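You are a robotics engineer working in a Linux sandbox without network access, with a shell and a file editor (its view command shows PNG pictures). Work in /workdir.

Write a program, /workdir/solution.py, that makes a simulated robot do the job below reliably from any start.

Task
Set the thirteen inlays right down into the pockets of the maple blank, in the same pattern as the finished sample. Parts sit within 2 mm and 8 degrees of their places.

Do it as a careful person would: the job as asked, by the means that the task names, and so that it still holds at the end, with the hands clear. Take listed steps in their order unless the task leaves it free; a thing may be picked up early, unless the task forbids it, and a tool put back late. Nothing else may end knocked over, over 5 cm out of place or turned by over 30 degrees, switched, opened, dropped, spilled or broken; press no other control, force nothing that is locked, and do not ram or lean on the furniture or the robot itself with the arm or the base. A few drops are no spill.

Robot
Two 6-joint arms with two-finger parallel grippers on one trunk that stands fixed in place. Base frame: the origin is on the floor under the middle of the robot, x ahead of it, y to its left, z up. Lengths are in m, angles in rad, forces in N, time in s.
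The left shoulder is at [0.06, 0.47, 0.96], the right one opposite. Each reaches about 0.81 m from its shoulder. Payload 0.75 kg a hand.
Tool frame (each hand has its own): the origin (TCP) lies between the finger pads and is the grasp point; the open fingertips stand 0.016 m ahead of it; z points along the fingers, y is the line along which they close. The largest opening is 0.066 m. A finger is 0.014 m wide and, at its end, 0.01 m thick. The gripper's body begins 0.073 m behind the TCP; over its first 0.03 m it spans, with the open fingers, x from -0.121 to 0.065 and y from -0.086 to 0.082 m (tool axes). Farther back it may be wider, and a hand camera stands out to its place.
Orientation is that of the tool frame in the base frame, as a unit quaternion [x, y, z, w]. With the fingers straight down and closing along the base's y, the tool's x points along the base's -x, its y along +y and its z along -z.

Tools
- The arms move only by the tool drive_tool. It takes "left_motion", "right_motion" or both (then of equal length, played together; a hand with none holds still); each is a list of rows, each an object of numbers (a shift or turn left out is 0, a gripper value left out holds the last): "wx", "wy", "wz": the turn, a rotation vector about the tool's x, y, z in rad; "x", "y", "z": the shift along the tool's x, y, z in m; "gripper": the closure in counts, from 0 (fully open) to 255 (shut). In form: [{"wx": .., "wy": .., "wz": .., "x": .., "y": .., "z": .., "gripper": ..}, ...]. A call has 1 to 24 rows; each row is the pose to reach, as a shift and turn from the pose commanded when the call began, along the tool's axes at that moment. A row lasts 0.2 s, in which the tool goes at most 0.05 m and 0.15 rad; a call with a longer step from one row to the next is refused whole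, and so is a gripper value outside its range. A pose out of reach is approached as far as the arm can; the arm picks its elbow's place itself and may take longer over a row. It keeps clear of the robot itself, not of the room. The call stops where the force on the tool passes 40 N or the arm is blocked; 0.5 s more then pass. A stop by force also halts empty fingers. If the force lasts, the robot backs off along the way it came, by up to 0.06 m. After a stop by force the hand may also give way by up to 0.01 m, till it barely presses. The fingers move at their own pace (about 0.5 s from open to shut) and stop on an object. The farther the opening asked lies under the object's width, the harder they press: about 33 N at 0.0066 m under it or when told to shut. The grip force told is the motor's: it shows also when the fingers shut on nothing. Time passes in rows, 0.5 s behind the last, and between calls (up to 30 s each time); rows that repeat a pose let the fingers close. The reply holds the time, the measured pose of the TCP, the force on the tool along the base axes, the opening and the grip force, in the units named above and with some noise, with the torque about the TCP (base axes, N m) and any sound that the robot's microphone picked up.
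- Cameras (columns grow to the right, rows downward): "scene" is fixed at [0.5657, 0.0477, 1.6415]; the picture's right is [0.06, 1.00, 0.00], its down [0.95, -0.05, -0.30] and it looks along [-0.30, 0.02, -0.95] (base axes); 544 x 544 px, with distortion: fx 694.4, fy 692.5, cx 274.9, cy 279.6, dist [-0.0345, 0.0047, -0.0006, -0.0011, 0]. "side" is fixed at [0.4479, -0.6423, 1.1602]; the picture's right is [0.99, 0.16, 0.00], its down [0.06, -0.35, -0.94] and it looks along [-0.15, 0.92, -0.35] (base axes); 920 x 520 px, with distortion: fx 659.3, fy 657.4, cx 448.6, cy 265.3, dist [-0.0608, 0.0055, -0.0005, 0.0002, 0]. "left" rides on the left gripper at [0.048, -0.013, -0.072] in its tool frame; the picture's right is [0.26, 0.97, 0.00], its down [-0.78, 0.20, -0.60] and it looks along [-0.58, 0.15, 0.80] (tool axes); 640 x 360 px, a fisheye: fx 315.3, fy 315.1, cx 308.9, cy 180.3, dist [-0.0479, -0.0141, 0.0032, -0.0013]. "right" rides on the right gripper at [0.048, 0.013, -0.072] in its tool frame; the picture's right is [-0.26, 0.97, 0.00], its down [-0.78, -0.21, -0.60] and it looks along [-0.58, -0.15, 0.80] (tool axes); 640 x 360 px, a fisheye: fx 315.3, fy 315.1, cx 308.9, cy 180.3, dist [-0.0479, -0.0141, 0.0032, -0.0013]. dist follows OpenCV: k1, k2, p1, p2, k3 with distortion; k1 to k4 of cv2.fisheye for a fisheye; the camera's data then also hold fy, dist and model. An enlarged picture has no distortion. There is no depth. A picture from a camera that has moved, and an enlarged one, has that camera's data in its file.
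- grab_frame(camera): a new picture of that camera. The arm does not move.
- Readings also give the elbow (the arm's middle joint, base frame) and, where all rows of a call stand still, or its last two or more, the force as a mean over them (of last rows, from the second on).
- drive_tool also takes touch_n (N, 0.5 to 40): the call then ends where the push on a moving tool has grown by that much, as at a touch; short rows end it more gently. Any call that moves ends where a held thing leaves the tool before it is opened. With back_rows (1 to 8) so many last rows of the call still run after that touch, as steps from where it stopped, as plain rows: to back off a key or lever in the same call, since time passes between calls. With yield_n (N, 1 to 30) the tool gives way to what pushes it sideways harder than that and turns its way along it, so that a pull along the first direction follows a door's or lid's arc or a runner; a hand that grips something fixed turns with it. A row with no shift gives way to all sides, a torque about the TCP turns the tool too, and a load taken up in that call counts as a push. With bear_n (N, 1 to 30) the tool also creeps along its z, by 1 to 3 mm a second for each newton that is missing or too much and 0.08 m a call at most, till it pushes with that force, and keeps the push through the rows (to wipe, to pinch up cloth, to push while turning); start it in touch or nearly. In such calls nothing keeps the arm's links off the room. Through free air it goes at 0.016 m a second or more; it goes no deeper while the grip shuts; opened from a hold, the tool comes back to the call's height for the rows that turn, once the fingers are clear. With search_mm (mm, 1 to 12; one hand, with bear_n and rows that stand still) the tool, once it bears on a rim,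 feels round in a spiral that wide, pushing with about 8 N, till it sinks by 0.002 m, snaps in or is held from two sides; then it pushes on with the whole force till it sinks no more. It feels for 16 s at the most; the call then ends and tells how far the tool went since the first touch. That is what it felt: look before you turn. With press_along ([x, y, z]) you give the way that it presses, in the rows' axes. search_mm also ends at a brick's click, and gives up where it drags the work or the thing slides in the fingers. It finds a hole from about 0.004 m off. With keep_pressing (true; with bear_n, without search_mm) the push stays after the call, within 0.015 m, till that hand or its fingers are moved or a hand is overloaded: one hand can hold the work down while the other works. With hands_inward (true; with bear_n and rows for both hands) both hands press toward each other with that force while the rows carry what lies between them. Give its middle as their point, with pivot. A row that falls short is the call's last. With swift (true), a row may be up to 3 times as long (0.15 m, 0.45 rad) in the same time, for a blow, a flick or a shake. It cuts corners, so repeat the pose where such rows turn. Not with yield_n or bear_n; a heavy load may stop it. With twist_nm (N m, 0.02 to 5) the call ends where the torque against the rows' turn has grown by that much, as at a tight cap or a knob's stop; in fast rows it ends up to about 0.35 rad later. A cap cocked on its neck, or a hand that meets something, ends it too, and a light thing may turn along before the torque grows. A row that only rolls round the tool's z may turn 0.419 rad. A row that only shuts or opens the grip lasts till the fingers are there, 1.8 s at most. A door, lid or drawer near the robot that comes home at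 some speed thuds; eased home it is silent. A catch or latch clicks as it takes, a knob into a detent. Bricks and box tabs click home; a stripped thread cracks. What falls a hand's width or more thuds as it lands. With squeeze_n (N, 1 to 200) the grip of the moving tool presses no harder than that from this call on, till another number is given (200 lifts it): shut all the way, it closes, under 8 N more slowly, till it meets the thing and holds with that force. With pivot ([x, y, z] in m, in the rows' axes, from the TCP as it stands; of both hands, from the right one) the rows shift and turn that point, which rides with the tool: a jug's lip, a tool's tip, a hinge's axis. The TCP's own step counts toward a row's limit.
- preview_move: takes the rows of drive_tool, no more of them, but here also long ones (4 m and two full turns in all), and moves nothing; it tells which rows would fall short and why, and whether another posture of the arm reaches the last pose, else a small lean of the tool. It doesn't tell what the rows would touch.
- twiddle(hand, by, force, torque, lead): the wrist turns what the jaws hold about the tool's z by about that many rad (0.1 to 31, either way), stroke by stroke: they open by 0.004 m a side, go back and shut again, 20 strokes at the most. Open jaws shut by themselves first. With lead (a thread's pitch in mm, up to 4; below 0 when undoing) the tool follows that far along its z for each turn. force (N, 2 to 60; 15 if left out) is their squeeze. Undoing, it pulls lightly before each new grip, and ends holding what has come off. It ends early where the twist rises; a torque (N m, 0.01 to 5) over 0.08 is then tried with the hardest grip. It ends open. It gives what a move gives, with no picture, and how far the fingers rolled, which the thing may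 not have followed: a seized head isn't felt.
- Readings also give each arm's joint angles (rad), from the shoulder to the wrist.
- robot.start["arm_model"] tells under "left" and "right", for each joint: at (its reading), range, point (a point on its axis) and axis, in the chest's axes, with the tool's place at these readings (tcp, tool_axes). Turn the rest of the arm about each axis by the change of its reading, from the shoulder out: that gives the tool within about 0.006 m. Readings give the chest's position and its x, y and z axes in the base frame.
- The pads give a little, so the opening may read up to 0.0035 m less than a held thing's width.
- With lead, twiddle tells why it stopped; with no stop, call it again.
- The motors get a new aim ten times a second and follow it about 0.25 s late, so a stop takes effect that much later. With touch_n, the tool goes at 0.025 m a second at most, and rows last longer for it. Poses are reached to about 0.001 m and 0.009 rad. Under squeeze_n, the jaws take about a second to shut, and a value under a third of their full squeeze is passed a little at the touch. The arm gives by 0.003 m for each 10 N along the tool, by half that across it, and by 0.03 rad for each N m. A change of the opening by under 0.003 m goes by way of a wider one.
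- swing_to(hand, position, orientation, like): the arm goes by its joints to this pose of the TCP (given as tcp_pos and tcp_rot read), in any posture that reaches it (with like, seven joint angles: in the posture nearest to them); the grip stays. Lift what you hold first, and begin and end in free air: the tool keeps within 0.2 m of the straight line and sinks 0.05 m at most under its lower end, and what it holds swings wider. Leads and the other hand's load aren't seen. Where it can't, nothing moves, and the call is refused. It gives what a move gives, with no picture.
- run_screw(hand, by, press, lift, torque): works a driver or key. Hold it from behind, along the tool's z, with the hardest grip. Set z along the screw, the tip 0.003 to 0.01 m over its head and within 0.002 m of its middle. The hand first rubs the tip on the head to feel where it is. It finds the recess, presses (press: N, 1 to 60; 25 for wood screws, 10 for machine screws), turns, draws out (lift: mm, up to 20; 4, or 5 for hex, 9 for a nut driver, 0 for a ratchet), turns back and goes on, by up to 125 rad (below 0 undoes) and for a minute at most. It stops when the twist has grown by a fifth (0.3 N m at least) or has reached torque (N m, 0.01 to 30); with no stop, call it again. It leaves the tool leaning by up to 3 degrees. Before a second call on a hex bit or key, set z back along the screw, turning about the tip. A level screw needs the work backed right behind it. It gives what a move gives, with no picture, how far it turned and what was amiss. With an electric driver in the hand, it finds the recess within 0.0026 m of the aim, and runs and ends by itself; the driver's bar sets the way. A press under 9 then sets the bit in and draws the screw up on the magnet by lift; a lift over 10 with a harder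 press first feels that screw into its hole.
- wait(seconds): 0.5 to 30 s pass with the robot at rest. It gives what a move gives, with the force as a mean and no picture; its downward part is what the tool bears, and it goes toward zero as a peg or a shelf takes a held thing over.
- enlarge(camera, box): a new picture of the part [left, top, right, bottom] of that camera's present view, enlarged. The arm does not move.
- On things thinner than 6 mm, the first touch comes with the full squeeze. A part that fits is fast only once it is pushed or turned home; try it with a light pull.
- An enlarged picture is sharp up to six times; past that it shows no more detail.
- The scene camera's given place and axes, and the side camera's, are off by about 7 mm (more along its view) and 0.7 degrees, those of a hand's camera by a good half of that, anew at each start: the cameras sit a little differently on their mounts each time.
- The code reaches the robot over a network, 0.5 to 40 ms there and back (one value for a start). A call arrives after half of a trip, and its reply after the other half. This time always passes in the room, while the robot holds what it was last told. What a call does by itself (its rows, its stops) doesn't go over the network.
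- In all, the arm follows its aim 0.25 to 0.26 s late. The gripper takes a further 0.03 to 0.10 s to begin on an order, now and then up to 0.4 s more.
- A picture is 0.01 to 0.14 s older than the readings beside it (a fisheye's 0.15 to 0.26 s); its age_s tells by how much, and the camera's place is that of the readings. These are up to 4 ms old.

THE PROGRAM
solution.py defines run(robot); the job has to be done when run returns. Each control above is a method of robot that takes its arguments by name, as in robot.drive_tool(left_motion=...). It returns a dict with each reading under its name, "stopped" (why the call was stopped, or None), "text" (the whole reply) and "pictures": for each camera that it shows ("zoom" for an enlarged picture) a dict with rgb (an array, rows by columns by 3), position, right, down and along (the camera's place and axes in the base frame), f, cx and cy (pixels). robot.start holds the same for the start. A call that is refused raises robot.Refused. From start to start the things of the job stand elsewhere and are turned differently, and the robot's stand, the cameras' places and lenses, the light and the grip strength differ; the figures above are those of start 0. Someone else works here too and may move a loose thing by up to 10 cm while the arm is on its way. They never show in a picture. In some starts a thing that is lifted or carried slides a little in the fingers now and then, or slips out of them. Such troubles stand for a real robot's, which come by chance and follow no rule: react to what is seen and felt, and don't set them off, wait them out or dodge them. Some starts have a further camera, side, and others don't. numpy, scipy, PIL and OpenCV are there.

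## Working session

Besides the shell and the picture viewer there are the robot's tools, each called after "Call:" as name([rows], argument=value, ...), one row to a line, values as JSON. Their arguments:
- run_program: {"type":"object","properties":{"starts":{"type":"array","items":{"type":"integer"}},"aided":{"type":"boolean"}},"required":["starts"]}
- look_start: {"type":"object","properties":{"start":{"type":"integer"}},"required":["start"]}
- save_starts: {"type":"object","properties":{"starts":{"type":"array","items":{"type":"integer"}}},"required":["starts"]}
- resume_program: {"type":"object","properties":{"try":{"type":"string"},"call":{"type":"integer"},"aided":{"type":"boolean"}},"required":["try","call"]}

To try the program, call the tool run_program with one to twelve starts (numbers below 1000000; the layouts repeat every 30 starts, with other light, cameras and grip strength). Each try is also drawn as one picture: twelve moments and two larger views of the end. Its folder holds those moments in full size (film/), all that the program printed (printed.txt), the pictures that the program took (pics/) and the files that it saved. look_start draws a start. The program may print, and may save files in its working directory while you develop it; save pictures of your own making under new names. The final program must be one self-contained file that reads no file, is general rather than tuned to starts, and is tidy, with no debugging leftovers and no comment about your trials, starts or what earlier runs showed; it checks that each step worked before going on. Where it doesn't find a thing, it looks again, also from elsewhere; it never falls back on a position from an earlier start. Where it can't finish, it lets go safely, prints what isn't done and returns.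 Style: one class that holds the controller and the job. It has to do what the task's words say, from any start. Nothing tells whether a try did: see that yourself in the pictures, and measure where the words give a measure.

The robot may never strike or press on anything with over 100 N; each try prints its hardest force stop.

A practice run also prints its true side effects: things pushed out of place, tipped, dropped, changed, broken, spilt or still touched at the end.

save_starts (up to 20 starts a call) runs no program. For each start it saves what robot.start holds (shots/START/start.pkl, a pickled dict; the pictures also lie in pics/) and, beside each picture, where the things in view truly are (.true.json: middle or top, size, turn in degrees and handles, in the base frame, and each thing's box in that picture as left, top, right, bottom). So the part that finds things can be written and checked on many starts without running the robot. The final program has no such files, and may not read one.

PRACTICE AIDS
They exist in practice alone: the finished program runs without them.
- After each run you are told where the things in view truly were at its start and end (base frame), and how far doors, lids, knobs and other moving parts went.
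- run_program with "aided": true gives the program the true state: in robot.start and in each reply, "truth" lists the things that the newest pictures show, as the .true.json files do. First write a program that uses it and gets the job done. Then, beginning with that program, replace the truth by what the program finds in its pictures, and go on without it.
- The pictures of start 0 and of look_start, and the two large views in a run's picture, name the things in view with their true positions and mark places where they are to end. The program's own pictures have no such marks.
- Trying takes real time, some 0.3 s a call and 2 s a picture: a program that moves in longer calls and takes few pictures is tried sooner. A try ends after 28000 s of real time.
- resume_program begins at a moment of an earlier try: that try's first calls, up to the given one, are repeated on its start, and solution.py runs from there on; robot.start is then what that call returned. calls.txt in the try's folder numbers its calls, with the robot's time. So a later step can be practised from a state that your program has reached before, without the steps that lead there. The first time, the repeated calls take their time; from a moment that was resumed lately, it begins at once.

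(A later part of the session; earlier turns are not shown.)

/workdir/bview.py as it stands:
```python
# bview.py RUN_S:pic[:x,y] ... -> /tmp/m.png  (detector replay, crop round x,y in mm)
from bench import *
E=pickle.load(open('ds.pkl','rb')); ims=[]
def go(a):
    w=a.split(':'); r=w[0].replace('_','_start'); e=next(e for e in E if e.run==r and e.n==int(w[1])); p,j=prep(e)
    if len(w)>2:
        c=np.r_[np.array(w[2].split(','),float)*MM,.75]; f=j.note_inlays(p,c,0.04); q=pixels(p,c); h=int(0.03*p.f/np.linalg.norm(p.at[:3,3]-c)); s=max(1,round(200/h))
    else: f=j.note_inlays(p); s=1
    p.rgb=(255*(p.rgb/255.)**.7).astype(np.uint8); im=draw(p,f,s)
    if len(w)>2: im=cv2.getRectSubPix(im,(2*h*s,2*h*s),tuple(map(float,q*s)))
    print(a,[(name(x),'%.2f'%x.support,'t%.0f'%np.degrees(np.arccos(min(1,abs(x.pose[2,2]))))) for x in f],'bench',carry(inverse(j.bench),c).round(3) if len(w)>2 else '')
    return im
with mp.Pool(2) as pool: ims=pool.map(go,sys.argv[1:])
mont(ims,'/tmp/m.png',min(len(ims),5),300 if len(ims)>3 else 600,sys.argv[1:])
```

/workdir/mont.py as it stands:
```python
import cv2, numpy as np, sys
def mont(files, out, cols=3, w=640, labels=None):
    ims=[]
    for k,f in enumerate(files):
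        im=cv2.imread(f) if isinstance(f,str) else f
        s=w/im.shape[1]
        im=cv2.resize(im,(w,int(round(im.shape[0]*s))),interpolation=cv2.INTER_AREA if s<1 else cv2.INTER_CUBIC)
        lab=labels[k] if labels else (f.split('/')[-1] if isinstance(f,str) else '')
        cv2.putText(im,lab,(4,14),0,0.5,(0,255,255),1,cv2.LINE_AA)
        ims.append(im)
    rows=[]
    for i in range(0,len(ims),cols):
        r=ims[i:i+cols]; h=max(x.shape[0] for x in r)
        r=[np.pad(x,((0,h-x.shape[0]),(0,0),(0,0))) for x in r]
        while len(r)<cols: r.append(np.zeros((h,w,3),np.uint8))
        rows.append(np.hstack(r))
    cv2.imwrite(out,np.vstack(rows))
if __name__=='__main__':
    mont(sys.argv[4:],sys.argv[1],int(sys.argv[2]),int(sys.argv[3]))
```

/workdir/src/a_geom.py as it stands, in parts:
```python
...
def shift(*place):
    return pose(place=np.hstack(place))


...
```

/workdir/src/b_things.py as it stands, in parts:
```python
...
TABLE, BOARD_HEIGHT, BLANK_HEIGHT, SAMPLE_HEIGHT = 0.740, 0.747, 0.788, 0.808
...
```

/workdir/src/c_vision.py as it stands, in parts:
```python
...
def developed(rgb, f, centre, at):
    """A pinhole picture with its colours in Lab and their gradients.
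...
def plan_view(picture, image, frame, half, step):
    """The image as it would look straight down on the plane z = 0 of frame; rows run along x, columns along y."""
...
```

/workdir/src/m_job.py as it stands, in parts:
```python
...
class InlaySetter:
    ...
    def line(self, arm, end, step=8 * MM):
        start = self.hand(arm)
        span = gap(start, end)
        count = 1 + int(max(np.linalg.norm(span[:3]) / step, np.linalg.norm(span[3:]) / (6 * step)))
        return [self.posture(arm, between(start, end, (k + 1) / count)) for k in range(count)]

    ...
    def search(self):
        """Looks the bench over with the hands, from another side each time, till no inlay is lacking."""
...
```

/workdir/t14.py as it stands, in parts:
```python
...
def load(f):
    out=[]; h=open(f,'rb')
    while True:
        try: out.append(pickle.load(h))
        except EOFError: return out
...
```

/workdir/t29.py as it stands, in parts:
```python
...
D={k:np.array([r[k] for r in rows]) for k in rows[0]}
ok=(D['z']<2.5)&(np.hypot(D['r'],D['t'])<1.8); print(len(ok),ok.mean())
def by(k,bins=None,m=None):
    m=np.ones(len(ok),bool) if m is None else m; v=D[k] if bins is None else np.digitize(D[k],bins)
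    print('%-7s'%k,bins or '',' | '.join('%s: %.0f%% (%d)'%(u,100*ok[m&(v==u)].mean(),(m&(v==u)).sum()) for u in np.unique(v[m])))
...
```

```bash
cd /workdir; sed -n 44,85p src/m_job.py; cat t29.py; ls runs | tail -5; ls runs/*020* | head -30; cat lg.sh
```

```text
    def take_readings(self, reply):
        for side, arm in self.arms.items():
            joints = np.array(reply[side + '_joint angles'])[[0, 1, 3, 4, 5, 6]] * JOINT_SIGNS[side]
            if arm.joints is not None:
                kept = np.exp(-np.abs(joints - arm.joints).max() / 0.3)
                self.state[arm.flex] *= kept
                self.variance[arm.flex] *= kept
                self.variance[:, arm.flex] *= kept
                self.variance[arm.flex, arm.flex] += np.diag(FLEX_SD ** 2) * (1 - kept ** 2)
            arm.joints, arm.opening = joints, reply[side + '_opening']

    def hand(self, arm):
        """Where the hand truly is, as far as that is known."""
        return moved(hand_at(arm.side, arm.joints + self.state[arm.zeros]), self.state[arm.flex])

    def posture(self, arm, hand):
        """The joint readings at which the hand truly has this pose."""
        return joints_for(arm.side, moved(hand, -self.state[arm.flex])) - self.state[arm.zeros]

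    def effort(self, arm, hands):
        return strain(joints_for(arm.side, hands) - self.state[arm.zeros])

    @property
    def blank(self):
        return shift(self.state[24:26], BLANK_HEIGHT) @ about('z', self.state[26])

    def doubt_blank(self, place_sd, turn_sd):
        self.variance[24:, 24:] += np.diag([place_sd, place_sd, turn_sd]) ** 2

    def assume_blank(self, at):
        self.state[24:] = twist(at)[[0, 1, 5]]
        self.doubt_blank(15 * MM, 1.5 * DEG)

    def seat(self, pocket):
        return self.blank @ SEATS[pocket]

    def room(self, without=None, filled=None):
        """Height maps of all that the hand has to keep clear of: first the robot's stand, then what is on the bench."""
        things = [box(rectangle(0.1, 0.7), shift(0.1, 0, 0), 0.845)]
        if self.bench is None:
            return height_maps(things + [box(rectangle(0.4, 0.6), shift(0.6, 0, 0), 0.85)])
import glob,sys,numpy as np
names='call shape pocket side slant width H d0 pull bias over amp a_down a_pull tilt extra wend r t z kz drag slip Fr Ft Fz n1 fast'.split()
rows=[]
for f in sorted(glob.glob(f'runs/{sys.argv[1]}_*/res.txt')):
    for l in open(f):
        d=dict(zip(names,l.split())); d={k:(v if k in('shape','side') else float(v)) for k,v in d.items()}; d['start']=f.split('start')[1].split('/')[0]; rows.append(d)
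D={k:np.array([r[k] for r in rows]) for k in rows[0]}
ok=(D['z']<2.5)&(np.hypot(D['r'],D['t'])<1.8); print(len(ok),ok.mean())
def by(k,bins=None,m=None):
    m=np.ones(len(ok),bool) if m is None else m; v=D[k] if bins is None else np.digitize(D[k],bins)
    print('%-7s'%k,bins or '',' | '.join('%s: %.0f%% (%d)'%(u,100*ok[m&(v==u)].mean(),(m&(v==u)).sum()) for u in np.unique(v[m])))
if __name__=='__main__':
    by('H'); h=D['H']>0
    for k in 'd0 pull bias over amp fast shape side start n1'.split(): by(k,m=h)
    by('a_down',[30,60,90],h); by('a_pull',[30,60,90],h); by('slant',[10,20,30,40],h); by('tilt',[6,9,12,15],h); by('extra',[.5,1,2],h); by('wend',[1,7],h)
    by('bias',m=~h); by('shape',m=~h)
    for s in np.unique(D['shape']): print(s,end=' '); by('H',m=D['shape']==s)
    for k in ('d0','pull','bias','over','amp'):
        for u in np.unique(D[k][h]): m=h&(D[k]==u); print(k,u,'drag %.2f slip %.2f z_ok %.2f'%(D['drag'][m].mean(),D['slip'][m&(D['slip']>=0)].mean(),D['z'][m&ok].mean()))
020_start134
020_start135
020_start140
020_start144
020_start147
runs/020_start122:
calls.pkl
calls.txt
film
film.png
k001.pkl
k002.pkl
k003.pkl
k004.pkl
k005.pkl
k006.pkl
k007.pkl
k008.pkl
k009.pkl
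k010.pkl
k011.pkl
k012.pkl
k013.pkl
k014.pkl
k015.pkl
k016.pkl
k017.pkl
k018.pkl
k019.pkl
k020.pkl
k021.pkl
k022.pkl
k023.pkl
k024.pkl
k025.pkl
#!/bin/bash
# lg.sh RUN START FROM TO : compact log between calls
awk -v a=${3:-0} -v b=${4:-99999} '$1+0>=a && $1+0<=b' /workdir/runs/$(printf %03d $1)_start$2/log.txt | sed -e 's/ drive_tool stopped in row . (.* hand): it sank.*measured one/ SANK/' -e "s/'the [a-z]* tool went since the first touch: //" -e 's/ q \[.*//' -e 's/  */ /g' | cut -c1-200
```

```bash
cd /workdir; python3 t29.py 020; cat > t35.py <<'E'
import sys; sys.argv=['x','020']
from t29 import *
h=(D['H']>0)&(D['bias']>0)
print('bias 1.5 only',h.sum(),ok[h].mean())
for k in 'H d0 pull over amp fast shape'.split(): by(k,m=h)
by('a_down',[30,60,90],h); by('a_pull',[30,60,90],h); by('slant',[10,20,30,40],h); by('tilt',[6,9,12,15],h); by('wend',[1,7],h)
for r,o,hh in zip(rows,ok,h):
    if hh and not o: print(r['start'],*[r[k] for k in 'call shape pocket side slant width H d0 pull over amp a_down a_pull tilt wend'.split()],'|',*[r[k] for k in 'r t z kz drag slip fast'.split()])
E
python3 t35.py
```

```text
639 0.7355242566510172
H        0.0: 62% (89) | 1.0: 71% (160) | 1.5: 80% (203) | 2.0: 74% (187)
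d0       1.2: 79% (260) | 2.2: 72% (290)
pull     1.2: 73% (289) | 2.5: 78% (261)
bias     0.0: 68% (261) | 1.5: 82% (289)
over     1.2: 75% (268) | 3.0: 76% (282)
amp      0.0: 74% (256) | 2.5: 77% (294)
fast     0.0: 73% (255) | 1.0: 78% (295)
shape    arrow: 77% (77) | bar: 68% (200) | diamond: 66% (79) | dot: 87% (157) | lozenge: 84% (37)
side     left: 83% (222) | right: 70% (328)
start    122: 82% (49) | 123: 57% (56) | 124: 88% (42) | 126: 82% (40) | 127: 79% (48) | 128: 52% (46) | 130: 85% (47) | 134: 72% (40) | 135: 95% (44) | 140: 84% (44) | 144: 62% (48) | 147: 72% (46)
n1       1.0: 75% (550)
a_down  [30, 60, 90] 0: 79% (179) | 1: 75% (270) | 2: 68% (88) | 3: 85% (13)
a_pull  [30, 60, 90] 0: 74% (294) | 1: 81% (155) | 2: 80% (59) | 3: 57% (42)
slant   [10, 20, 30, 40] 0: 84% (61) | 1: 81% (130) | 2: 83% (111) | 3: 80% (122) | 4: 55% (126)
tilt    [6, 9, 12, 15] 0: 64% (25) | 1: 71% (118) | 2: 77% (148) | 3: 87% (97) | 4: 72% (162)
extra   [0.5, 1, 2] 0: 72% (408) | 1: 85% (111) | 2: 84% (31)
wend    [1, 7] 0: 80% (495) | 1: 36% (25) | 2: 40% (30)
bias     0.0: 59% (44) | 0.8: 64% (45)
shape    arrow: 62% (13) | bar: 61% (31) | diamond: 58% (12) | dot: 68% (25) | lozenge: 50% (8)
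arrow H        0.0: 62% (13) | 1.0: 78% (18) | 1.5: 81% (31) | 2.0: 71% (28)
bar H        0.0: 61% (31) | 1.0: 67% (58) | 1.5: 71% (62) | 2.0: 68% (80)
diamond H        0.0: 58% (12) | 1.0: 53% (30) | 1.5: 76% (25) | 2.0: 71% (24)
dot H        0.0: 68% (25) | 1.0: 79% (43) | 1.5: 90% (70) | 2.0: 89% (44)
lozenge H        0.0: 50% (8) | 1.0: 100% (11) | 1.5: 73% (15) | 2.0: 82% (11)
d0 1.2 drag 0.47 slip 0.42 z_ok 0.21
d0 2.2 drag 0.47 slip 0.49 z_ok 0.29
pull 1.2 drag 0.46 slip 0.40 z_ok 0.16
pull 2.5 drag 0.48 slip 0.53 z_ok 0.35
bias 0.0 drag 0.47 slip 0.40 z_ok 0.17
bias 1.5 drag 0.47 slip 0.52 z_ok 0.31
over 1.2 drag 0.49 slip 0.45 z_ok 0.29
over 3.0 drag 0.45 slip 0.47 z_ok 0.22
amp 0.0 drag 0.45 slip 0.47 z_ok 0.26
amp 2.5 drag 0.49 slip 0.45 z_ok 0.24
639 0.7355242566510172
bias 1.5 only 289 0.8235294117647058
H        1.0: 74% (84) | 1.5: 88% (113) | 2.0: 83% (92)
d0       1.2: 83% (131) | 2.2: 82% (158)
pull     1.2: 82% (148) | 2.5: 82% (141)
over     1.2: 81% (140) | 3.0: 83% (149)
amp      0.0: 80% (139) | 2.5: 85% (150)
fast     0.0: 77% (133) | 1.0: 87% (156)
shape    arrow: 92% (40) | bar: 76% (103) | diamond: 71% (41) | dot: 89% (83) | lozenge: 91% (22)
a_down  [30, 60, 90] 0: 85% (100) | 1: 80% (135) | 2: 85% (46) | 3: 75% (8)
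a_pull  [30, 60, 90] 0: 81% (156) | 1: 84% (79) | 2: 88% (34) | 3: 75% (20)
slant   [10, 20, 30, 40] 0: 87% (30) | 1: 89% (74) | 2: 90% (60) | 3: 84% (61) | 4: 64% (64)
tilt    [6, 9, 12, 15] 0: 58% (12) | 1: 78% (64) | 2: 81% (78) | 3: 96% (54) | 4: 81% (81)
wend    [1, 7] 0: 86% (266) | 1: 33% (9) | 2: 43% (14)
122 309.0 diamond 3.0 right 18.0 15.0 1.0 2.2 1.2 3.0 2.5 37.3 37.3 6.4 0.0 | 2.4 -2.6 5.2 6.4 1.4 0.2 0.0
122 616.0 diamond 9.0 left 18.0 15.0 1.0 2.2 2.5 3.0 2.5 49.4 49.4 4.1 0.0 | 2.7 2.2 5.8 5.7 0.3 0.2 1.0
123 433.0 arrow 12.0 left 19.0 14.0 2.0 2.2 2.5 3.0 2.5 13.8 11.3 16.0 0.0 | 3.5 0.1 5.7 5.3 0.3 0.2 1.0
123 493.0 bar 4.0 right 50.0 8.0 2.0 1.2 2.5 3.0 2.5 29.7 4.6 15.2 5.0 | -1.5 1.1 4.4 3.3 2.2 0.1 0.0
123 501.0 bar 4.0 right 50.0 8.0 1.5 2.2 1.2 3.0 0.0 29.7 4.7 11.4 5.0 | 3.1 0.5 5.6 4.7 0.4 0.2 1.0
123 509.0 bar 4.0 right 49.0 8.0 1.0 1.2 1.2 1.2 0.0 29.8 4.8 7.6 5.0 | -1.1 1.0 4.9 5.0 1.8 0.1 0.0
123 533.0 bar 4.0 right 49.0 8.0 2.0 2.2 1.2 1.2 2.5 30.2 5.2 15.2 5.0 | 3.1 0.4 5.8 5.5 0.2 0.2 1.0
123 549.0 bar 4.0 right 49.0 8.0 1.5 2.2 2.5 1.2 2.5 30.3 5.3 11.4 5.0 | -1.6 1.2 4.5 4.0 2.3 0.0 1.0
123 649.0 bar 4.0 right 47.0 8.0 1.5 1.2 2.5 3.0 2.5 31.4 6.4 11.4 9.0 | -0.0 1.2 4.8 5.2 1.1 0.8 1.0
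123 681.0 diamond 3.0 right 41.0 15.0 1.0 2.2 2.5 3.0 0.0 53.6 53.6 4.1 0.0 | 0.6 -1.8 3.7 4.3 0.6 0.6 1.0
124 79.0 arrow 0.0 right 42.0 26.0 2.0 2.2 2.5 1.2 0.0 24.5 22.0 16.0 0.0 | 2.6 1.1 4.6 4.9 0.2 0.6 0.0
124 221.0 bar 8.0 left 6.0 8.0 1.0 1.2 2.5 1.2 2.5 28.8 3.8 7.6 0.0 | 0.6 0.8 4.1 4.2 0.5 0.2 0.0
126 212.0 bar 4.0 right 24.0 8.0 1.5 2.2 1.2 1.2 2.5 25.1 0.0 11.4 0.0 | 0.6 0.0 3.2 3.8 0.8 0.5 0.0
126 493.0 diamond 9.0 left 0.0 15.0 1.0 2.2 1.2 1.2 0.0 50.1 50.1 4.1 0.0 | 0.6 2.5 4.8 4.3 0.2 0.1 1.0
126 665.0 diamond 3.0 right 18.0 15.0 1.0 1.2 1.2 1.2 2.5 46.5 46.5 4.1 0.0 | 0.8 -1.9 4.2 4.9 0.9 0.2 1.0
127 130.0 bar 2.0 right 23.0 8.0 1.0 2.2 1.2 1.2 0.0 75.9 100.9 7.6 0.0 | 1.3 2.4 5.7 5.3 0.6 0.4 0.0
127 309.0 diamond 3.0 right 25.0 15.0 1.0 1.2 2.5 1.2 2.5 35.8 35.8 6.4 0.0 | 2.2 1.2 4.2 5.2 1.5 0.5 0.0
127 565.0 diamond 9.0 left 42.0 15.0 1.0 2.2 1.2 3.0 0.0 37.1 37.1 6.4 0.0 | 2.2 0.9 4.9 4.6 0.2 0.6 0.0
128 227.0 dot 5.0 right 37.0 12.0 1.0 1.2 2.5 1.2 0.0 64.6 64.6 9.5 0.0 | 2.8 0.9 3.8 3.5 0.8 0.3 1.0
128 243.0 dot 5.0 right 37.0 12.0 1.5 2.2 2.5 1.2 2.5 64.7 64.7 14.3 0.0 | 3.3 2.3 4.3 3.8 0.3 0.2 0.0
128 409.0 bar 10.0 left 48.0 8.0 1.0 2.2 1.2 1.2 0.0 31.2 6.2 7.6 0.0 | 2.0 1.6 3.4 3.2 0.3 0.1 0.0
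128 456.0 bar 2.0 right 18.0 8.0 1.0 2.2 1.2 1.2 0.0 80.7 105.7 7.6 0.0 | 1.9 -1.0 5.1 5.0 0.5 0.4 1.0
128 545.0 diamond 3.0 right 24.0 15.0 2.0 1.2 1.2 3.0 0.0 58.2 58.2 8.2 0.0 | 0.9 1.6 4.9 4.9 0.6 0.4 0.0
128 627.0 bar 8.0 right 44.0 8.0 1.5 2.2 1.2 1.2 0.0 30.1 5.1 11.4 9.0 | 3.1 1.4 6.4 5.4 0.5 0.3 0.0
128 635.0 bar 8.0 right 44.0 8.0 2.0 1.2 1.2 3.0 2.5 30.1 5.1 15.2 9.0 | 2.9 2.2 6.6 5.6 0.7 0.2 1.0
128 688.0 dot 7.0 right 40.0 12.0 1.0 1.2 2.5 1.2 0.0 8.9 8.9 9.5 0.0 | -1.5 1.8 0.2 -0.3 0.8 0.2 1.0
128 741.0 dot 7.0 right 43.0 12.0 2.0 2.2 2.5 1.2 0.0 21.0 21.0 16.0 0.0 | 3.8 0.3 7.7 7.2 0.2 16.6 0.0
130 292.0 diamond 3.0 right 31.0 15.0 1.5 1.2 1.2 3.0 0.0 39.2 39.2 9.5 0.0 | 2.8 -1.2 4.8 4.4 0.3 0.7 0.0
130 335.0 dot 5.0 right 43.0 12.0 2.0 2.2 2.5 3.0 0.0 48.0 48.0 16.0 0.0 | -1.8 -0.3 -0.3 -0.6 0.4 5.2 0.0
130 341.0 dot 5.0 right 43.0 12.0 1.0 1.2 2.5 1.2 2.5 18.0 18.0 9.5 0.0 | -1.5 -1.7 1.7 2.3 0.6 0.1 0.0
130 353.0 dot 5.0 right 43.0 12.0 1.0 2.2 2.5 1.2 2.5 18.0 18.0 9.5 0.0 | -1.6 -1.2 0.9 0.8 0.3 0.9 0.0
134 139.0 bar 10.0 left 25.0 8.0 2.0 1.2 1.2 3.0 0.0 101.9 76.9 15.2 0.0 | 2.3 0.5 5.3 4.9 0.5 0.4 0.0
134 402.0 lozenge 6.0 left 30.0 25.0 1.5 1.2 2.5 3.0 0.0 51.8 51.8 9.5 0.0 | 2.0 3.4 4.8 4.8 0.3 0.3 0.0
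134 695.0 dot 1.0 right 36.0 12.0 1.5 2.2 1.2 3.0 0.0 23.5 23.5 14.3 0.0 | -0.7 2.5 -0.5 -0.0 0.2 0.1 0.0
134 701.0 dot 1.0 right 35.0 12.0 1.0 1.2 2.5 3.0 2.5 113.6 113.6 9.5 0.0 | -0.2 -2.3 0.1 -0.2 0.3 0.3 1.0
135 128.0 bar 4.0 right 30.0 8.0 2.0 1.2 2.5 1.2 2.5 24.4 0.6 15.2 0.0 | 0.4 -0.2 3.1 -0.5 0.7 0.2 0.0
140 472.0 bar 4.0 right 12.0 8.0 1.5 2.2 1.2 3.0 2.5 66.7 91.7 11.4 0.0 | 2.2 1.4 5.1 6.0 0.4 0.4 1.0
140 480.0 bar 4.0 right 12.0 8.0 1.5 2.2 1.2 3.0 2.5 66.8 91.8 11.4 0.0 | 2.4 1.1 5.1 6.1 0.4 0.2 0.0
140 748.0 diamond 3.0 right 18.0 15.0 2.0 1.2 1.2 3.0 0.0 49.3 49.3 8.2 0.0 | 1.0 2.0 4.9 4.3 0.2 0.2 1.0
144 153.0 bar 4.0 right 30.0 8.0 2.0 1.2 1.2 1.2 2.5 36.9 11.8 15.2 0.0 | 0.5 -0.0 2.9 2.6 0.3 0.3 0.0
144 295.0 lozenge 6.0 right 30.0 25.0 2.0 2.2 1.2 3.0 0.0 62.4 62.2 16.0 0.0 | 3.4 0.8 5.8 5.3 0.2 0.3 0.0
144 601.0 bar 8.0 right 42.0 8.0 2.0 2.2 2.5 1.2 0.0 30.8 5.7 15.2 12.0 | 0.6 1.0 2.7 2.0 0.4 0.2 1.0
144 615.0 bar 8.0 right 43.0 8.0 1.5 1.2 1.2 3.0 0.0 30.7 5.7 11.4 12.0 | -0.4 1.3 2.6 2.7 0.6 0.5 1.0
144 631.0 bar 8.0 right 43.0 8.0 2.0 1.2 1.2 1.2 0.0 30.7 5.7 15.2 12.0 | -0.1 1.2 2.6 1.9 0.5 0.4 1.0
144 639.0 bar 8.0 right 42.0 8.0 1.0 1.2 1.2 1.2 0.0 30.7 5.7 7.6 12.0 | -0.3 1.6 2.7 3.0 0.5 0.7 1.0
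144 647.0 bar 8.0 right 42.0 8.0 2.0 1.2 2.5 3.0 0.0 30.6 5.6 15.2 12.0 | 0.5 0.9 2.9 2.8 0.2 0.4 0.0
144 706.0 bar 8.0 right 48.0 8.0 1.0 2.2 2.5 3.0 0.0 30.6 5.6 7.6 5.0 | -1.1 1.5 2.3 2.0 1.0 0.5 0.0
147 134.0 bar 2.0 right 0.0 8.0 1.0 2.2 2.5 3.0 2.5 42.5 17.4 7.6 0.0 | 0.4 0.2 4.5 4.2 0.5 0.2 0.0
147 277.0 diamond 3.0 right 0.0 15.0 1.0 2.2 2.5 1.2 2.5 29.6 29.6 6.4 0.0 | 2.5 1.9 5.1 6.0 0.6 0.2 0.0
147 623.0 diamond 9.0 right 24.0 15.0 1.0 2.2 2.5 3.0 2.5 49.2 49.2 4.1 0.0 | 4.5 -2.9 4.8 4.9 1.2 0.1 0.0
147 694.0 arrow 12.0 left 38.0 14.0 1.5 2.2 1.2 1.2 0.0 27.1 24.6 16.0 0.0 | 4.8 0.1 5.7 4.9 0.4 0.2 0.0
```

```bash
cd /workdir; cat bench.py | head -60; cat v.py; python3 - <<'E'
import json,glob
f=sorted(glob.glob('shots/*/pics/*scene.true.json'))
print(len(f))
d=json.load(open(f[0]))
for t in (d if isinstance(d,list) else d.get('things',d)): print(json.dumps(t)[:230])
E
```

```text
# bench.py TAG [filter] : detector benchmark
from ds import *
import multiprocessing as mp, collections
PATTERN=['red','black','teal','purple','black','red','teal','red','black','purple','teal','black','red']
def job_for(d):
    j=InlaySetter.__new__(InlaySetter); j.state=np.zeros(27); j.state[24:]=twist(d['blank'])[[0,1,5]]
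    j.board,j.bench,j.sample,j.done=d['board'],d['bench'],d['sample'],d['done']; j.colours=PATTERN; j.loose=[]; j.phantoms=[]; return j
def prep(e):
    p,arm,d=load_pic(e)
    if e.ref is not None:
        R=np.log(e.ref+10); p.cast=np.array([R[0]-R[1],R[2]-R[1]])-([0.075,-0.25] if e.cam!='scene' else [0.05,-0.16])
    return p,job_for(d)
def one(e):
    p,j=prep(e); t0=time.process_time(); found=j.note_inlays(p); dt=time.process_time()-t0; res=[]; used=set()
    for t in e.truth:
        px=pixels(p,t.c+np.array([[a,b,c] for a in(-.014,0,.014) for b in(-.014,0,.014) for c in(-.005,.007)]))
        vis=inside(p,px,2).all() and sample(p.free.astype(np.float32),px).min()>0.9 and not hidden(t.c[None]-[0,0,.004],p.at[:3,3],[(BLANK_BODY,j.blank)])[0]
        m=[k for k,f in enumerate(found) if np.linalg.norm((f.pose[:3,3]-t.c)[:2])<0.011 and kind_of(f)==(t.colour,t.shape)]; used|=set(m)
        if m: f=found[m[0]]; tl=np.degrees(np.arccos(min(1,abs(f.pose[2,2])))); res.append(('ok' if abs(tl-min(t.tilt,180-t.tilt))<12 else 'tilt',vis,t.colour,t.shape,f.support,tl,t.tilt,t.c))
        elif vis: res.append(('miss',vis,t.colour,t.shape,0,0,t.tilt,t.c))
    for k,f in enumerate(found):
        if k not in used: res.append(('false',True,f.colour,f.shape,f.support,np.degrees(np.arccos(min(1,abs(f.pose[2,2])))),0,f.pose[:3,3]))
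    return e.run,e.n,e.cam,p.rgb.shape[0]*1.0/p.f*np.linalg.norm(p.at[2,3]-.75),dt,res
def report(R):
    for cam in ('scene','close','wide'):
        X=[r for r in R if (r[2]=='scene')==(cam=='scene') and (cam=='scene' or (r[3]<0.17)==(cam=='close'))]
        c=collections.Counter(x[0] for r in X for x in r[5] if x[1])
        print(cam,len(X),dict(c),'strong false',sum(x[0]=='false' and x[4]>.7 for r in X for x in r[5]),'weak ok',sum(x[0]=='ok' and x[1] and x[4]<.7 for r in X for x in r[5]),'cpu %.1f'%np.mean([r[4] for r in X] or [0]))
if __name__=='__main__':
    E=pickle.load(open('ds.pkl','rb')); cnt=collections.Counter(); S=[]
    for e in E:
        cnt[e.run,e.cam=='scene']+=1
        if cnt[e.run,e.cam=='scene']<=(2 if e.cam=='scene' else 40) and (len(sys.argv)<3 or re.search(sys.argv[2],e.run+' '+e.cam)): S.append(e)
    with mp.Pool(2) as pool: R=pool.map(one,S,4)
    pickle.dump(R,open(f'/tmp/bench_{sys.argv[1]}.pkl','wb')); report(R)
# v.py RUN START pics...  -> /tmp/m.png
import sys,cv2,numpy as np
from mont import mont
run,st=sys.argv[1:3]; a=sys.argv[3:]; crop=1.0; raw=False
if a[0].startswith('c'): crop=float(a[0][1:]); a=a[1:]
if a[0]=='raw': raw=True; a=a[1:]
ims=[]
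for n in a:
    d=f'/workdir/runs/{int(run):03d}_start{st}'
    if raw:
        import pickle; im=cv2.imdecode(pickle.load(open(f'{d}/k{int(n):03d}.pkl','rb'))['rgb'],1)[:,:,::-1]; im=(255*(im/255.)**.7).astype(np.uint8)
    else: im=cv2.imread(f'{d}/v{int(n):03d}.jpg')
    h,w=im.shape[:2]; m=int((1-crop)/2*h); k=int((1-crop)/2*w); ims.append(im[m:h-m,k:w-k].copy())
n=len(ims); cols=min(n,4) if n!=6 else 3
mont(ims,'/tmp/m.png',cols,{1:900,2:600,3:480}.get(cols,380),a)
30
{"name": "red arrow inlay", "centre": [0.491, 0.116, 0.753], "size": [0.026, 0.014, 0.013], "yaw": -89.0, "tilt": 0, "foot_top_z": [0.747, 0.76], "box": [320, 426, 341, 440]}
{"name": "black dot inlay", "centre": [0.428, 0.087, 0.753], "size": [0.012, 0.012, 0.013], "yaw": 86.0, "tilt": 0, "foot_top_z": [0.747, 0.76], "box": [298, 380, 308, 391]}
{"name": "teal bar inlay", "centre": [0.497, -0.043, 0.752], "size": [0.008, 0.022, 0.013], "yaw": 112.0, "tilt": 37, "foot_top_z": [0.739, 0.764], "box": [197, 436, 212, 457]}
{"name": "purple diamond inlay", "centre": [0.428, -0.069, 0.753], "size": [0.028, 0.018, 0.013], "yaw": 100.0, "tilt": 0, "foot_top_z": [0.747, 0.76], "box": [172, 387, 193, 401]}
{"name": "black bar inlay", "centre": [0.373, 0.195, 0.746], "size": [0.008, 0.022, 0.013], "yaw": 6.0, "tilt": 0, "foot_top_z": [0.74, 0.753], "box": [372, 334, 391, 344]}
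{"name": "red dot inlay", "centre": [0.473, 0.061, 0.753], "size": [0.012, 0.012, 0.013], "yaw": 91.0, "tilt": 0, "foot_top_z": [0.747, 0.76], "box": [281, 417, 291, 427]}
{"name": "teal lozenge inlay", "centre": [0.366, 0.012, 0.746], "size": [0.032, 0.022, 0.013], "yaw": -81.0, "tilt": 0, "foot_top_z": [0.74, 0.753], "box": [232, 334, 255, 354]}
{"name": "red dot inlay", "centre": [0.473, -0.095, 0.753], "size": [0.012, 0.012, 0.013], "yaw": 82.0, "tilt": 0, "foot_top_z": [0.747, 0.76], "box": [158, 425, 169, 435]}
{"name": "black bar inlay", "centre": [0.379, -0.107, 0.746], "size": [0.008, 0.022, 0.013], "yaw": 77.0, "tilt": 0, "foot_top_z": [0.74, 0.753], "box": [148, 349, 159, 368]}
{"name": "purple diamond inlay", "centre": [0.391, 0.119, 0.746], "size": [0.028, 0.018, 0.013], "yaw": -174.0, "tilt": 0, "foot_top_z": [0.74, 0.753], "box": [318, 346, 332, 368]}
{"name": "teal bar inlay", "centre": [0.473, 0.009, 0.753], "size": [0.008, 0.022, 0.013], "yaw": -10.0, "tilt": 0, "foot_top_z": [0.747, 0.76], "box": [236, 421, 254, 429]}
{"name": "black dot inlay", "centre": [0.415, -0.027, 0.753], "size": [0.012, 0.012, 0.013], "yaw": 159.0, "tilt": 0, "foot_top_z": [0.747, 0.76], "box": [210, 376, 220, 387]}
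{"name": "red arrow inlay", "centre": [0.505, 0.219, 0.747], "size": [0.026, 0.014, 0.013], "yaw": 112.0, "tilt": 90, "foot_top_z": [0.74, 0.754], "box": [399, 430, 423, 449]}
{"name": "green cue tip", "centre": [0.412, 0.319, 0.761], "size": [0.014, 0.014, 0.008], "yaw": -90.0, "tilt": 0, "foot_top_z": [0.757, 0.765], "box": [475, 354, 487, 366]}
{"name": "white ferrule", "centre": [0.46, 0.319, 0.759], "size": [0.013, 0.013, 0.019], "yaw": -90.0, "tilt": 0, "foot_top_z": [0.75, 0.769], "box": [479, 390, 494, 403]}
{"name": "felt-topped inlay board", "centre": [0.451, 0.035, 0.743], "size": [0.36, 0.082, 0.007], "yaw": -90.0, "tilt": 0, "foot_top_z": [0.74, 0.747], "box": [125, 366, 407, 449]}
```

```bash
cd /workdir; ./lg.sh 20 124 0 9999 | grep -n -i -E "MISHAP|overview|survey|SEARCH" | head -20; python3 v.py 20 124 raw 152
```

```text
16: 38 70 overview pic 13
34: 40 78 survey 14 lacking set()
390: 377 750 MISHAP the red arrow is not where it was seen
391: 386 756 overview pic 152
398: 386 756 survey 6 lacking {('red', 'arrow')}
412: 407 807 SEARCHED 9 lacking set()
508: 497 976 MISHAP the red arrow is not where it was seen
509: 506 982 overview pic 199
514: 506 982 survey 4 lacking {('red', 'arrow')}
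660: 678 1330 SEARCHED 3 lacking {('red', 'arrow')}
662: 682 1339 SEARCHED 4 lacking set()
664: 682 1339 SEARCHED 4 lacking set()
666: 682 1339 SEARCHED 4 lacking set()
```

View /tmp/m.png

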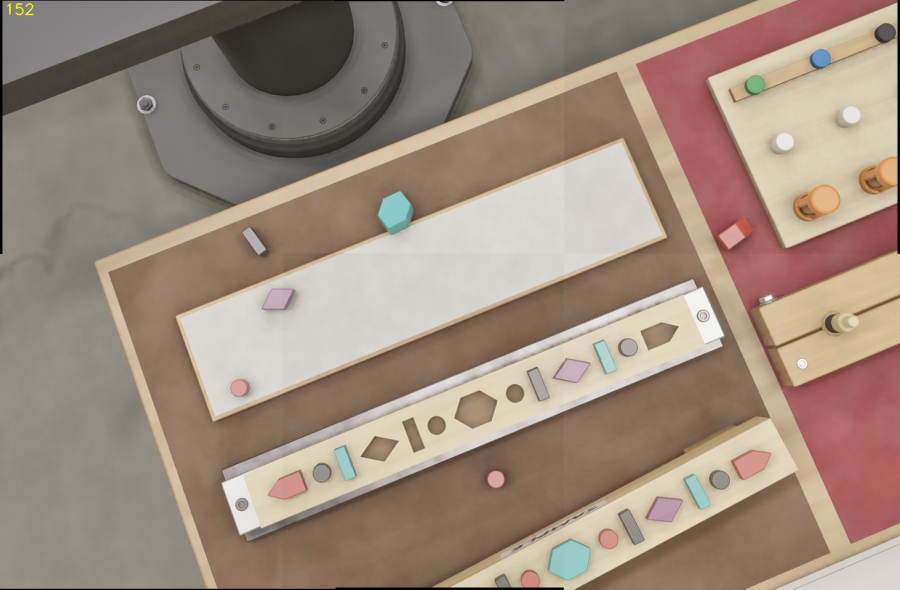

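```bash
cd /workdir; python3 - <<'E'
import json,glob,numpy as np,collections
R=collections.defaultdict(list)
for f in sorted(glob.glob('shots/*/pics/*scene.true.json')):
    d=json.load(open(f)); d=d if isinstance(d,list) else d.get('things',d)
    b=[t for t in d if 'blank' in t['name']][0]
    a=np.radians(b['yaw']+90); M=np.array([[np.cos(a),-np.sin(a)],[np.sin(a),np.cos(a)]])
    for t in d:
        if 'centre' not in t: continue
        p=(np.array(t['centre'][:2])-b['centre'][:2])@M
        n=t['name'] if 'inlay' not in t['name'] or 'board' in t['name'] else 'inlay'
        R[n].append([*p,*t['size'],t.get('yaw',0)-b['yaw'],t.get('foot_top_z',[0,0])[1]])
for n,v in R.items():
    v=np.array(v); print(n,len(v),'x %.3f..%.3f y %.3f..%.3f'%(v[:,0].min(),v[:,0].max(),v[:,1].min(),v[:,1].max()),v[0,2:5],'yaw %.0f..%.0f'%(v[:,5].min(),v[:,5].max()),'top',v[:,6].max())
E
```

```text
Traceback (most recent call last):
  File "<stdin>", line 5, in <module>
IndexError: list index out of range
```

```bash
cd /workdir; python3 - <<'E'
import json,glob,numpy as np,collections
f=sorted(glob.glob('shots/*/pics/*scene.true.json'))[0]
d=json.load(open(f)); print(type(d), d.keys() if isinstance(d,dict) else '')
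for t in (d if isinstance(d,list) else d['things'])[15:]: print(json.dumps(t)[:260])
E
python3 -c "
import pickle
L=pickle.load(open('/workdir/layouts.pkl','rb')); print(type(L), len(L)); k=list(L)[0] if isinstance(L,dict) else 0; print(str(L[k])[:600])"
```

```text
<class 'dict'> dict_keys(['time_s', 'things'])
{"name": "felt-topped inlay board", "centre": [0.451, 0.035, 0.743], "size": [0.36, 0.082, 0.007], "yaw": -90.0, "tilt": 0, "foot_top_z": [0.74, 0.747], "box": [125, 366, 407, 449]}
<class 'dict'> 30
[{'name': 'red arrow inlay', 'centre': [0.491, 0.116, 0.753], 'size': [0.026, 0.014, 0.013], 'yaw': -89.0, 'tilt': 0, 'foot_top_z': [0.747, 0.76]}, {'name': 'black dot inlay', 'centre': [0.428, 0.087, 0.753], 'size': [0.012, 0.012, 0.013], 'yaw': 86.0, 'tilt': 0, 'foot_top_z': [0.747, 0.76]}, {'name': 'teal bar inlay', 'centre': [0.497, -0.043, 0.752], 'size': [0.008, 0.022, 0.013], 'yaw': 112.0, 'tilt': 37, 'foot_top_z': [0.739, 0.764]}, {'name': 'purple diamond inlay', 'centre': [0.428, -0.069, 0.753], 'size': [0.028, 0.018, 0.013], 'yaw': 100.0, 'tilt': 0, 'foot_top_z': [0.747, 0.76]}, {'na
```

```bash
cd /workdir; cat dev.py; cat > t36.py <<'E'
from dev import *
import glob,pickle,re
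from mont import mont
ims=[];names=[]
for d in sorted(glob.glob('runs/020_*'))[:9]:
    n=int(re.search(r'overview pic (\d+)',open(d+'/log.txt').read()).group(1))
    k=pickle.load(open(f'{d}/k{n:03d}.pkl','rb')); p=developed(cv2.imdecode(k['rgb'],1),k['f'],k['centre'],k['at'])
    im=plan_view(p,p.rgb,shift(0,0,0.745-BLANK_HEIGHT)@k['bench']@shift(0,0.2,0),(0.24,0.2),0.001)[:,:,::-1].copy()
    for y in (0.22,0.26,0.30): cv2.line(im,(int(y*1000),0),(int(y*1000),480),(0,255,0),1)
    for x in (-0.2,-0.1,0,0.1): cv2.line(im,(0,int(240+x*1000)),(400,int(240+x*1000)),(255,255,0),1)
    ims.append(im); names.append(d[-3:])
mont(ims,'/tmp/m.png',5,300,names)
E
python3 t36.py
```

```text
import glob, json, pickle, time, sys
for f in sorted(glob.glob('/workdir/src/*.py')): exec(compile(open(f).read(),f,'exec'))
np.set_printoptions(precision=4,suppress=True,linewidth=200)
from mont import mont
def load(png):
    d=json.load(open(png[:-4]+'.json'))
    d={k:(np.array(v) if isinstance(v,list) else v) for k,v in d.items()}
    d['rgb']=cv2.imread(png)[:,:,::-1].copy()
    return d
def draw(pic,fits,scale=1,gain=1.0):
    im=np.clip(pic.rgb[:,:,::-1].astype(np.float32)*gain,0,255).astype(np.uint8)
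    if scale!=1: im=cv2.resize(im,None,fx=scale,fy=scale,interpolation=cv2.INTER_CUBIC)
    for f in fits:
        if f is None or not hasattr(f,'edges'): continue
        for p,h in zip(project(pic,carry(f.at,f.edges.points)),f.hits):
            if np.abs(p).max()<5000: cv2.circle(im,tuple(np.round(((p+0.5)*scale-0.5)*16).astype(int)),14,(0,255,0) if h>0.4 else (255,0,255),-1,cv2.LINE_AA,4)
    return im
def show(six): return '[%s |%s]'%(' '.join('%6.2f'%x for x in six[:3]*1000),' '.join('%6.2f'%x for x in six[3:]/DEG))
def kpic(run,n):
    d=pickle.load(open(glob.glob(f'/workdir/runs/{run:03d}_*' if isinstance(run,int) else f'/workdir/runs/{run}')[0]+f'/k{n:03d}.pkl','rb'))
    p=developed(cv2.imdecode(d['rgb'],1),d['f'],d['centre'],d['at']); p.n=n
    return p,Record(**d['arm']),d
```

View /tmp/m.png

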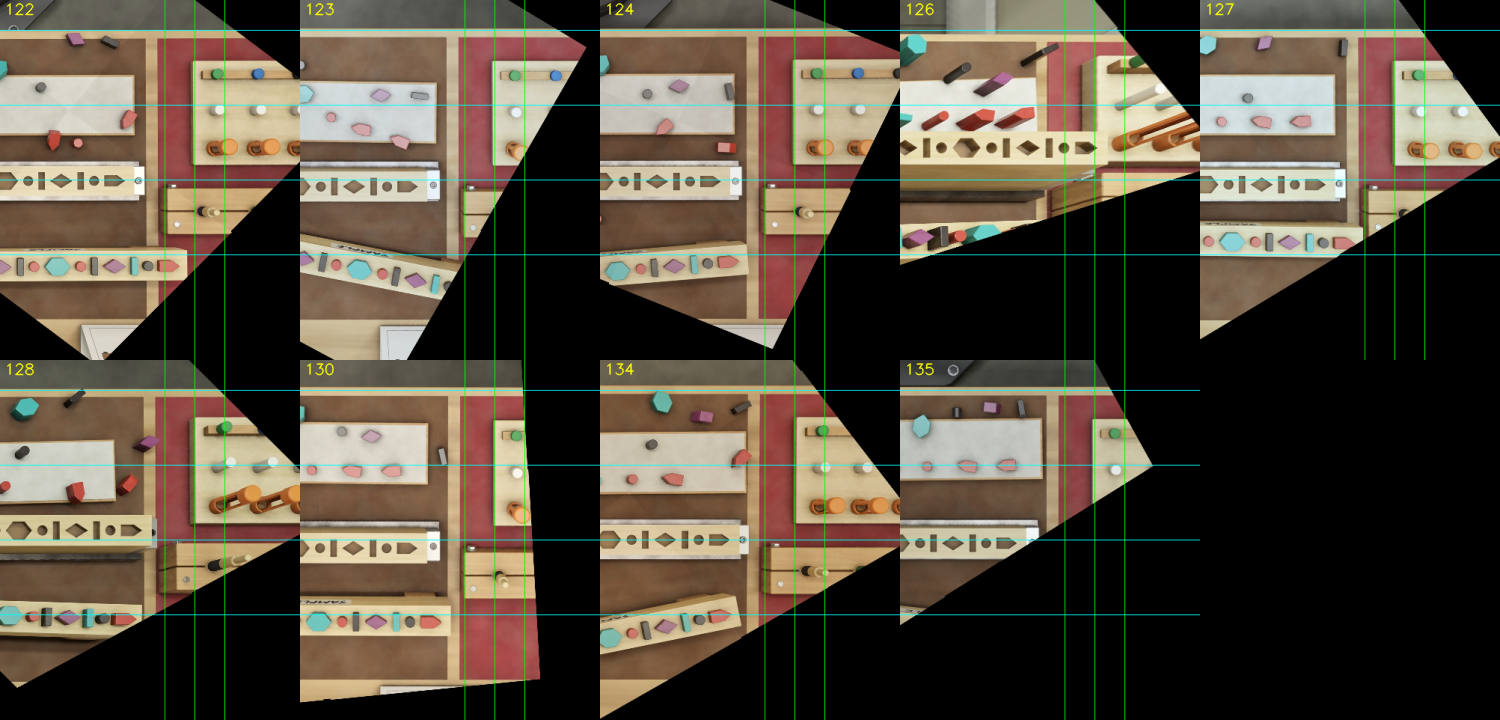

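```bash
cd /workdir; cat ds.py; cat ed.py; grep -n "rivals" -r src hard.py bcand.py bview.py
```

```text
# labelled pictures from earlier runs
from dev import *
import os,re
def truth_of(layout):
    out={}
    for f in glob.glob(f'/workdir/shots/{layout}/pics/*.true.json'):
        for t in json.load(open(f))['things']:
            w=t['name'].split()
            if w[-1]=='inlay' and t['centre'][2]<0.775: out[tuple(np.round(t['centre'],3))]=Record(colour=w[0],shape=w[1],c=np.array(t['centre']),tilt=t['tilt'],top=t['foot_top_z'][1])
    res=[]
    for t in out.values():
        if all(np.linalg.norm(t.c-o.c)>0.004 for o in res): res.append(t)
    return res
SPOTS=np.array([[x*MM,y*MM,0] for x in (-15,15) for y in np.arange(-150,151,10) if abs(abs(y)-46)>8 and abs(abs(y)-96)>8])
def build(r):
    start=int(r.split('start')[1]); left=truth_of(start%30); pics=[]; refs={}; seen=set(); known=set()
    lines=[l.split() for l in open(f'/workdir/runs/{r}/log.txt')]
    for w in lines:
        if len(w)>4 and w[3]=='pic' and w[2] in('blank','track','held') : known.add(int(w[4]))
        if len(w)>5 and w[4]=='pic': known.add(int(w[5]))
    grips=[(int(w[0]),np.array([float(x.strip('()')) for x in w[7:10]])*MM) for w in lines if len(w)>9 and w[2]=='fingers' and w[3]=='0.0']
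    for f in sorted(glob.glob(f'/workdir/runs/{r}/k[0-9]*.pkl')):
        n=int(f[-7:-4])
        if n in known and n>12: continue
        d=pickle.load(open(f,'rb')); cam=d['arm'].get('side','scene')
        if n in known or cam=='scene':
            if cam not in refs or len(refs[cam])<(4 if cam!='scene' else 1):
                p,arm,d=kpic(r,n); px=pixels(p,carry(d['blank'],SPOTS)); k=inside(p,px)
                if k.sum()>6: refs.setdefault(cam,[]).append(np.median(sample(p.rgb.astype(np.float32),px[k]),0))
            if n in known: continue
        if n<12 and cam!='scene' or d['board'] is None: continue
        rem=[t for t in left if all(np.linalg.norm((t.c-g)[:2])>0.02 for c,g in grips if c<=d['call'])]
        pics.append(Record(run=r,n=n,cam=cam,truth=rem,all=len(rem)==len(left)))
    for p in pics: p.ref=np.median(refs[p.cam],0) if p.cam in refs else None
    return pics
def load_pic(e):
    p,arm,d=kpic(e.run,e.n)
    if e.cam!='scene': block(p,fingers(p.at@inverse(arm.mount),arm.opening))
    return p,arm,d
if __name__=='__main__':
    out=[]
    for r in sorted(os.listdir('runs')):
        if r[:3]>='017' and r[:3]!='018' or r=='014_start1' or r=='015_start12':
            if os.path.exists(f'runs/{r}/log.txt'):
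                x=build(r); out+=x; print(r,len(x),sum(p.cam=='scene' for p in x),len(truth_of(int(r.split('start')[1])%30)),end=' | ')
    pickle.dump(out,open('ds.pkl','wb'))
def edit(path,*pairs):
    s=open('/workdir/'+path).read()
    for a,b in zip(pairs[::2],pairs[1::2]):
        if isinstance(a,tuple):
            i=s.index(a[0]); k=s.index(a[1],i+1) if a[1] else len(s); s=s[:i]+b+s[k:]
        else:
            assert s.count(a)==1,(s.count(a),a); s=s.replace(a,b)
    open('/workdir/'+path,'w').write(s)
src/c_vision.py:407:            inlay.rivals = []
src/c_vision.py:410:                 for other in better[:1] + better[0].rivals):
src/c_vision.py:411:            better[0].rivals.append(inlay)
hard.py:12:        res='miss' if f is None else 'ok' if good(f) else 'rival' if any(good(r) for r in getattr(f,'rivals',[])) else 'kind' if kind_of(f)!=(t.colour,t.shape) else 'tilt'
bcand.py:12:    for x in (([f]+f.rivals) if f else [])[:4]: ims.append(crop(draw(p,[x],s))); lab.append('%s t%.0f s%.2f m%.0f e%.0f n%d'%(x.shape,np.degrees(np.arccos(min(1,abs(x.pose[2,2])))),x.support,x.merit,x.evidence,x.count))
```

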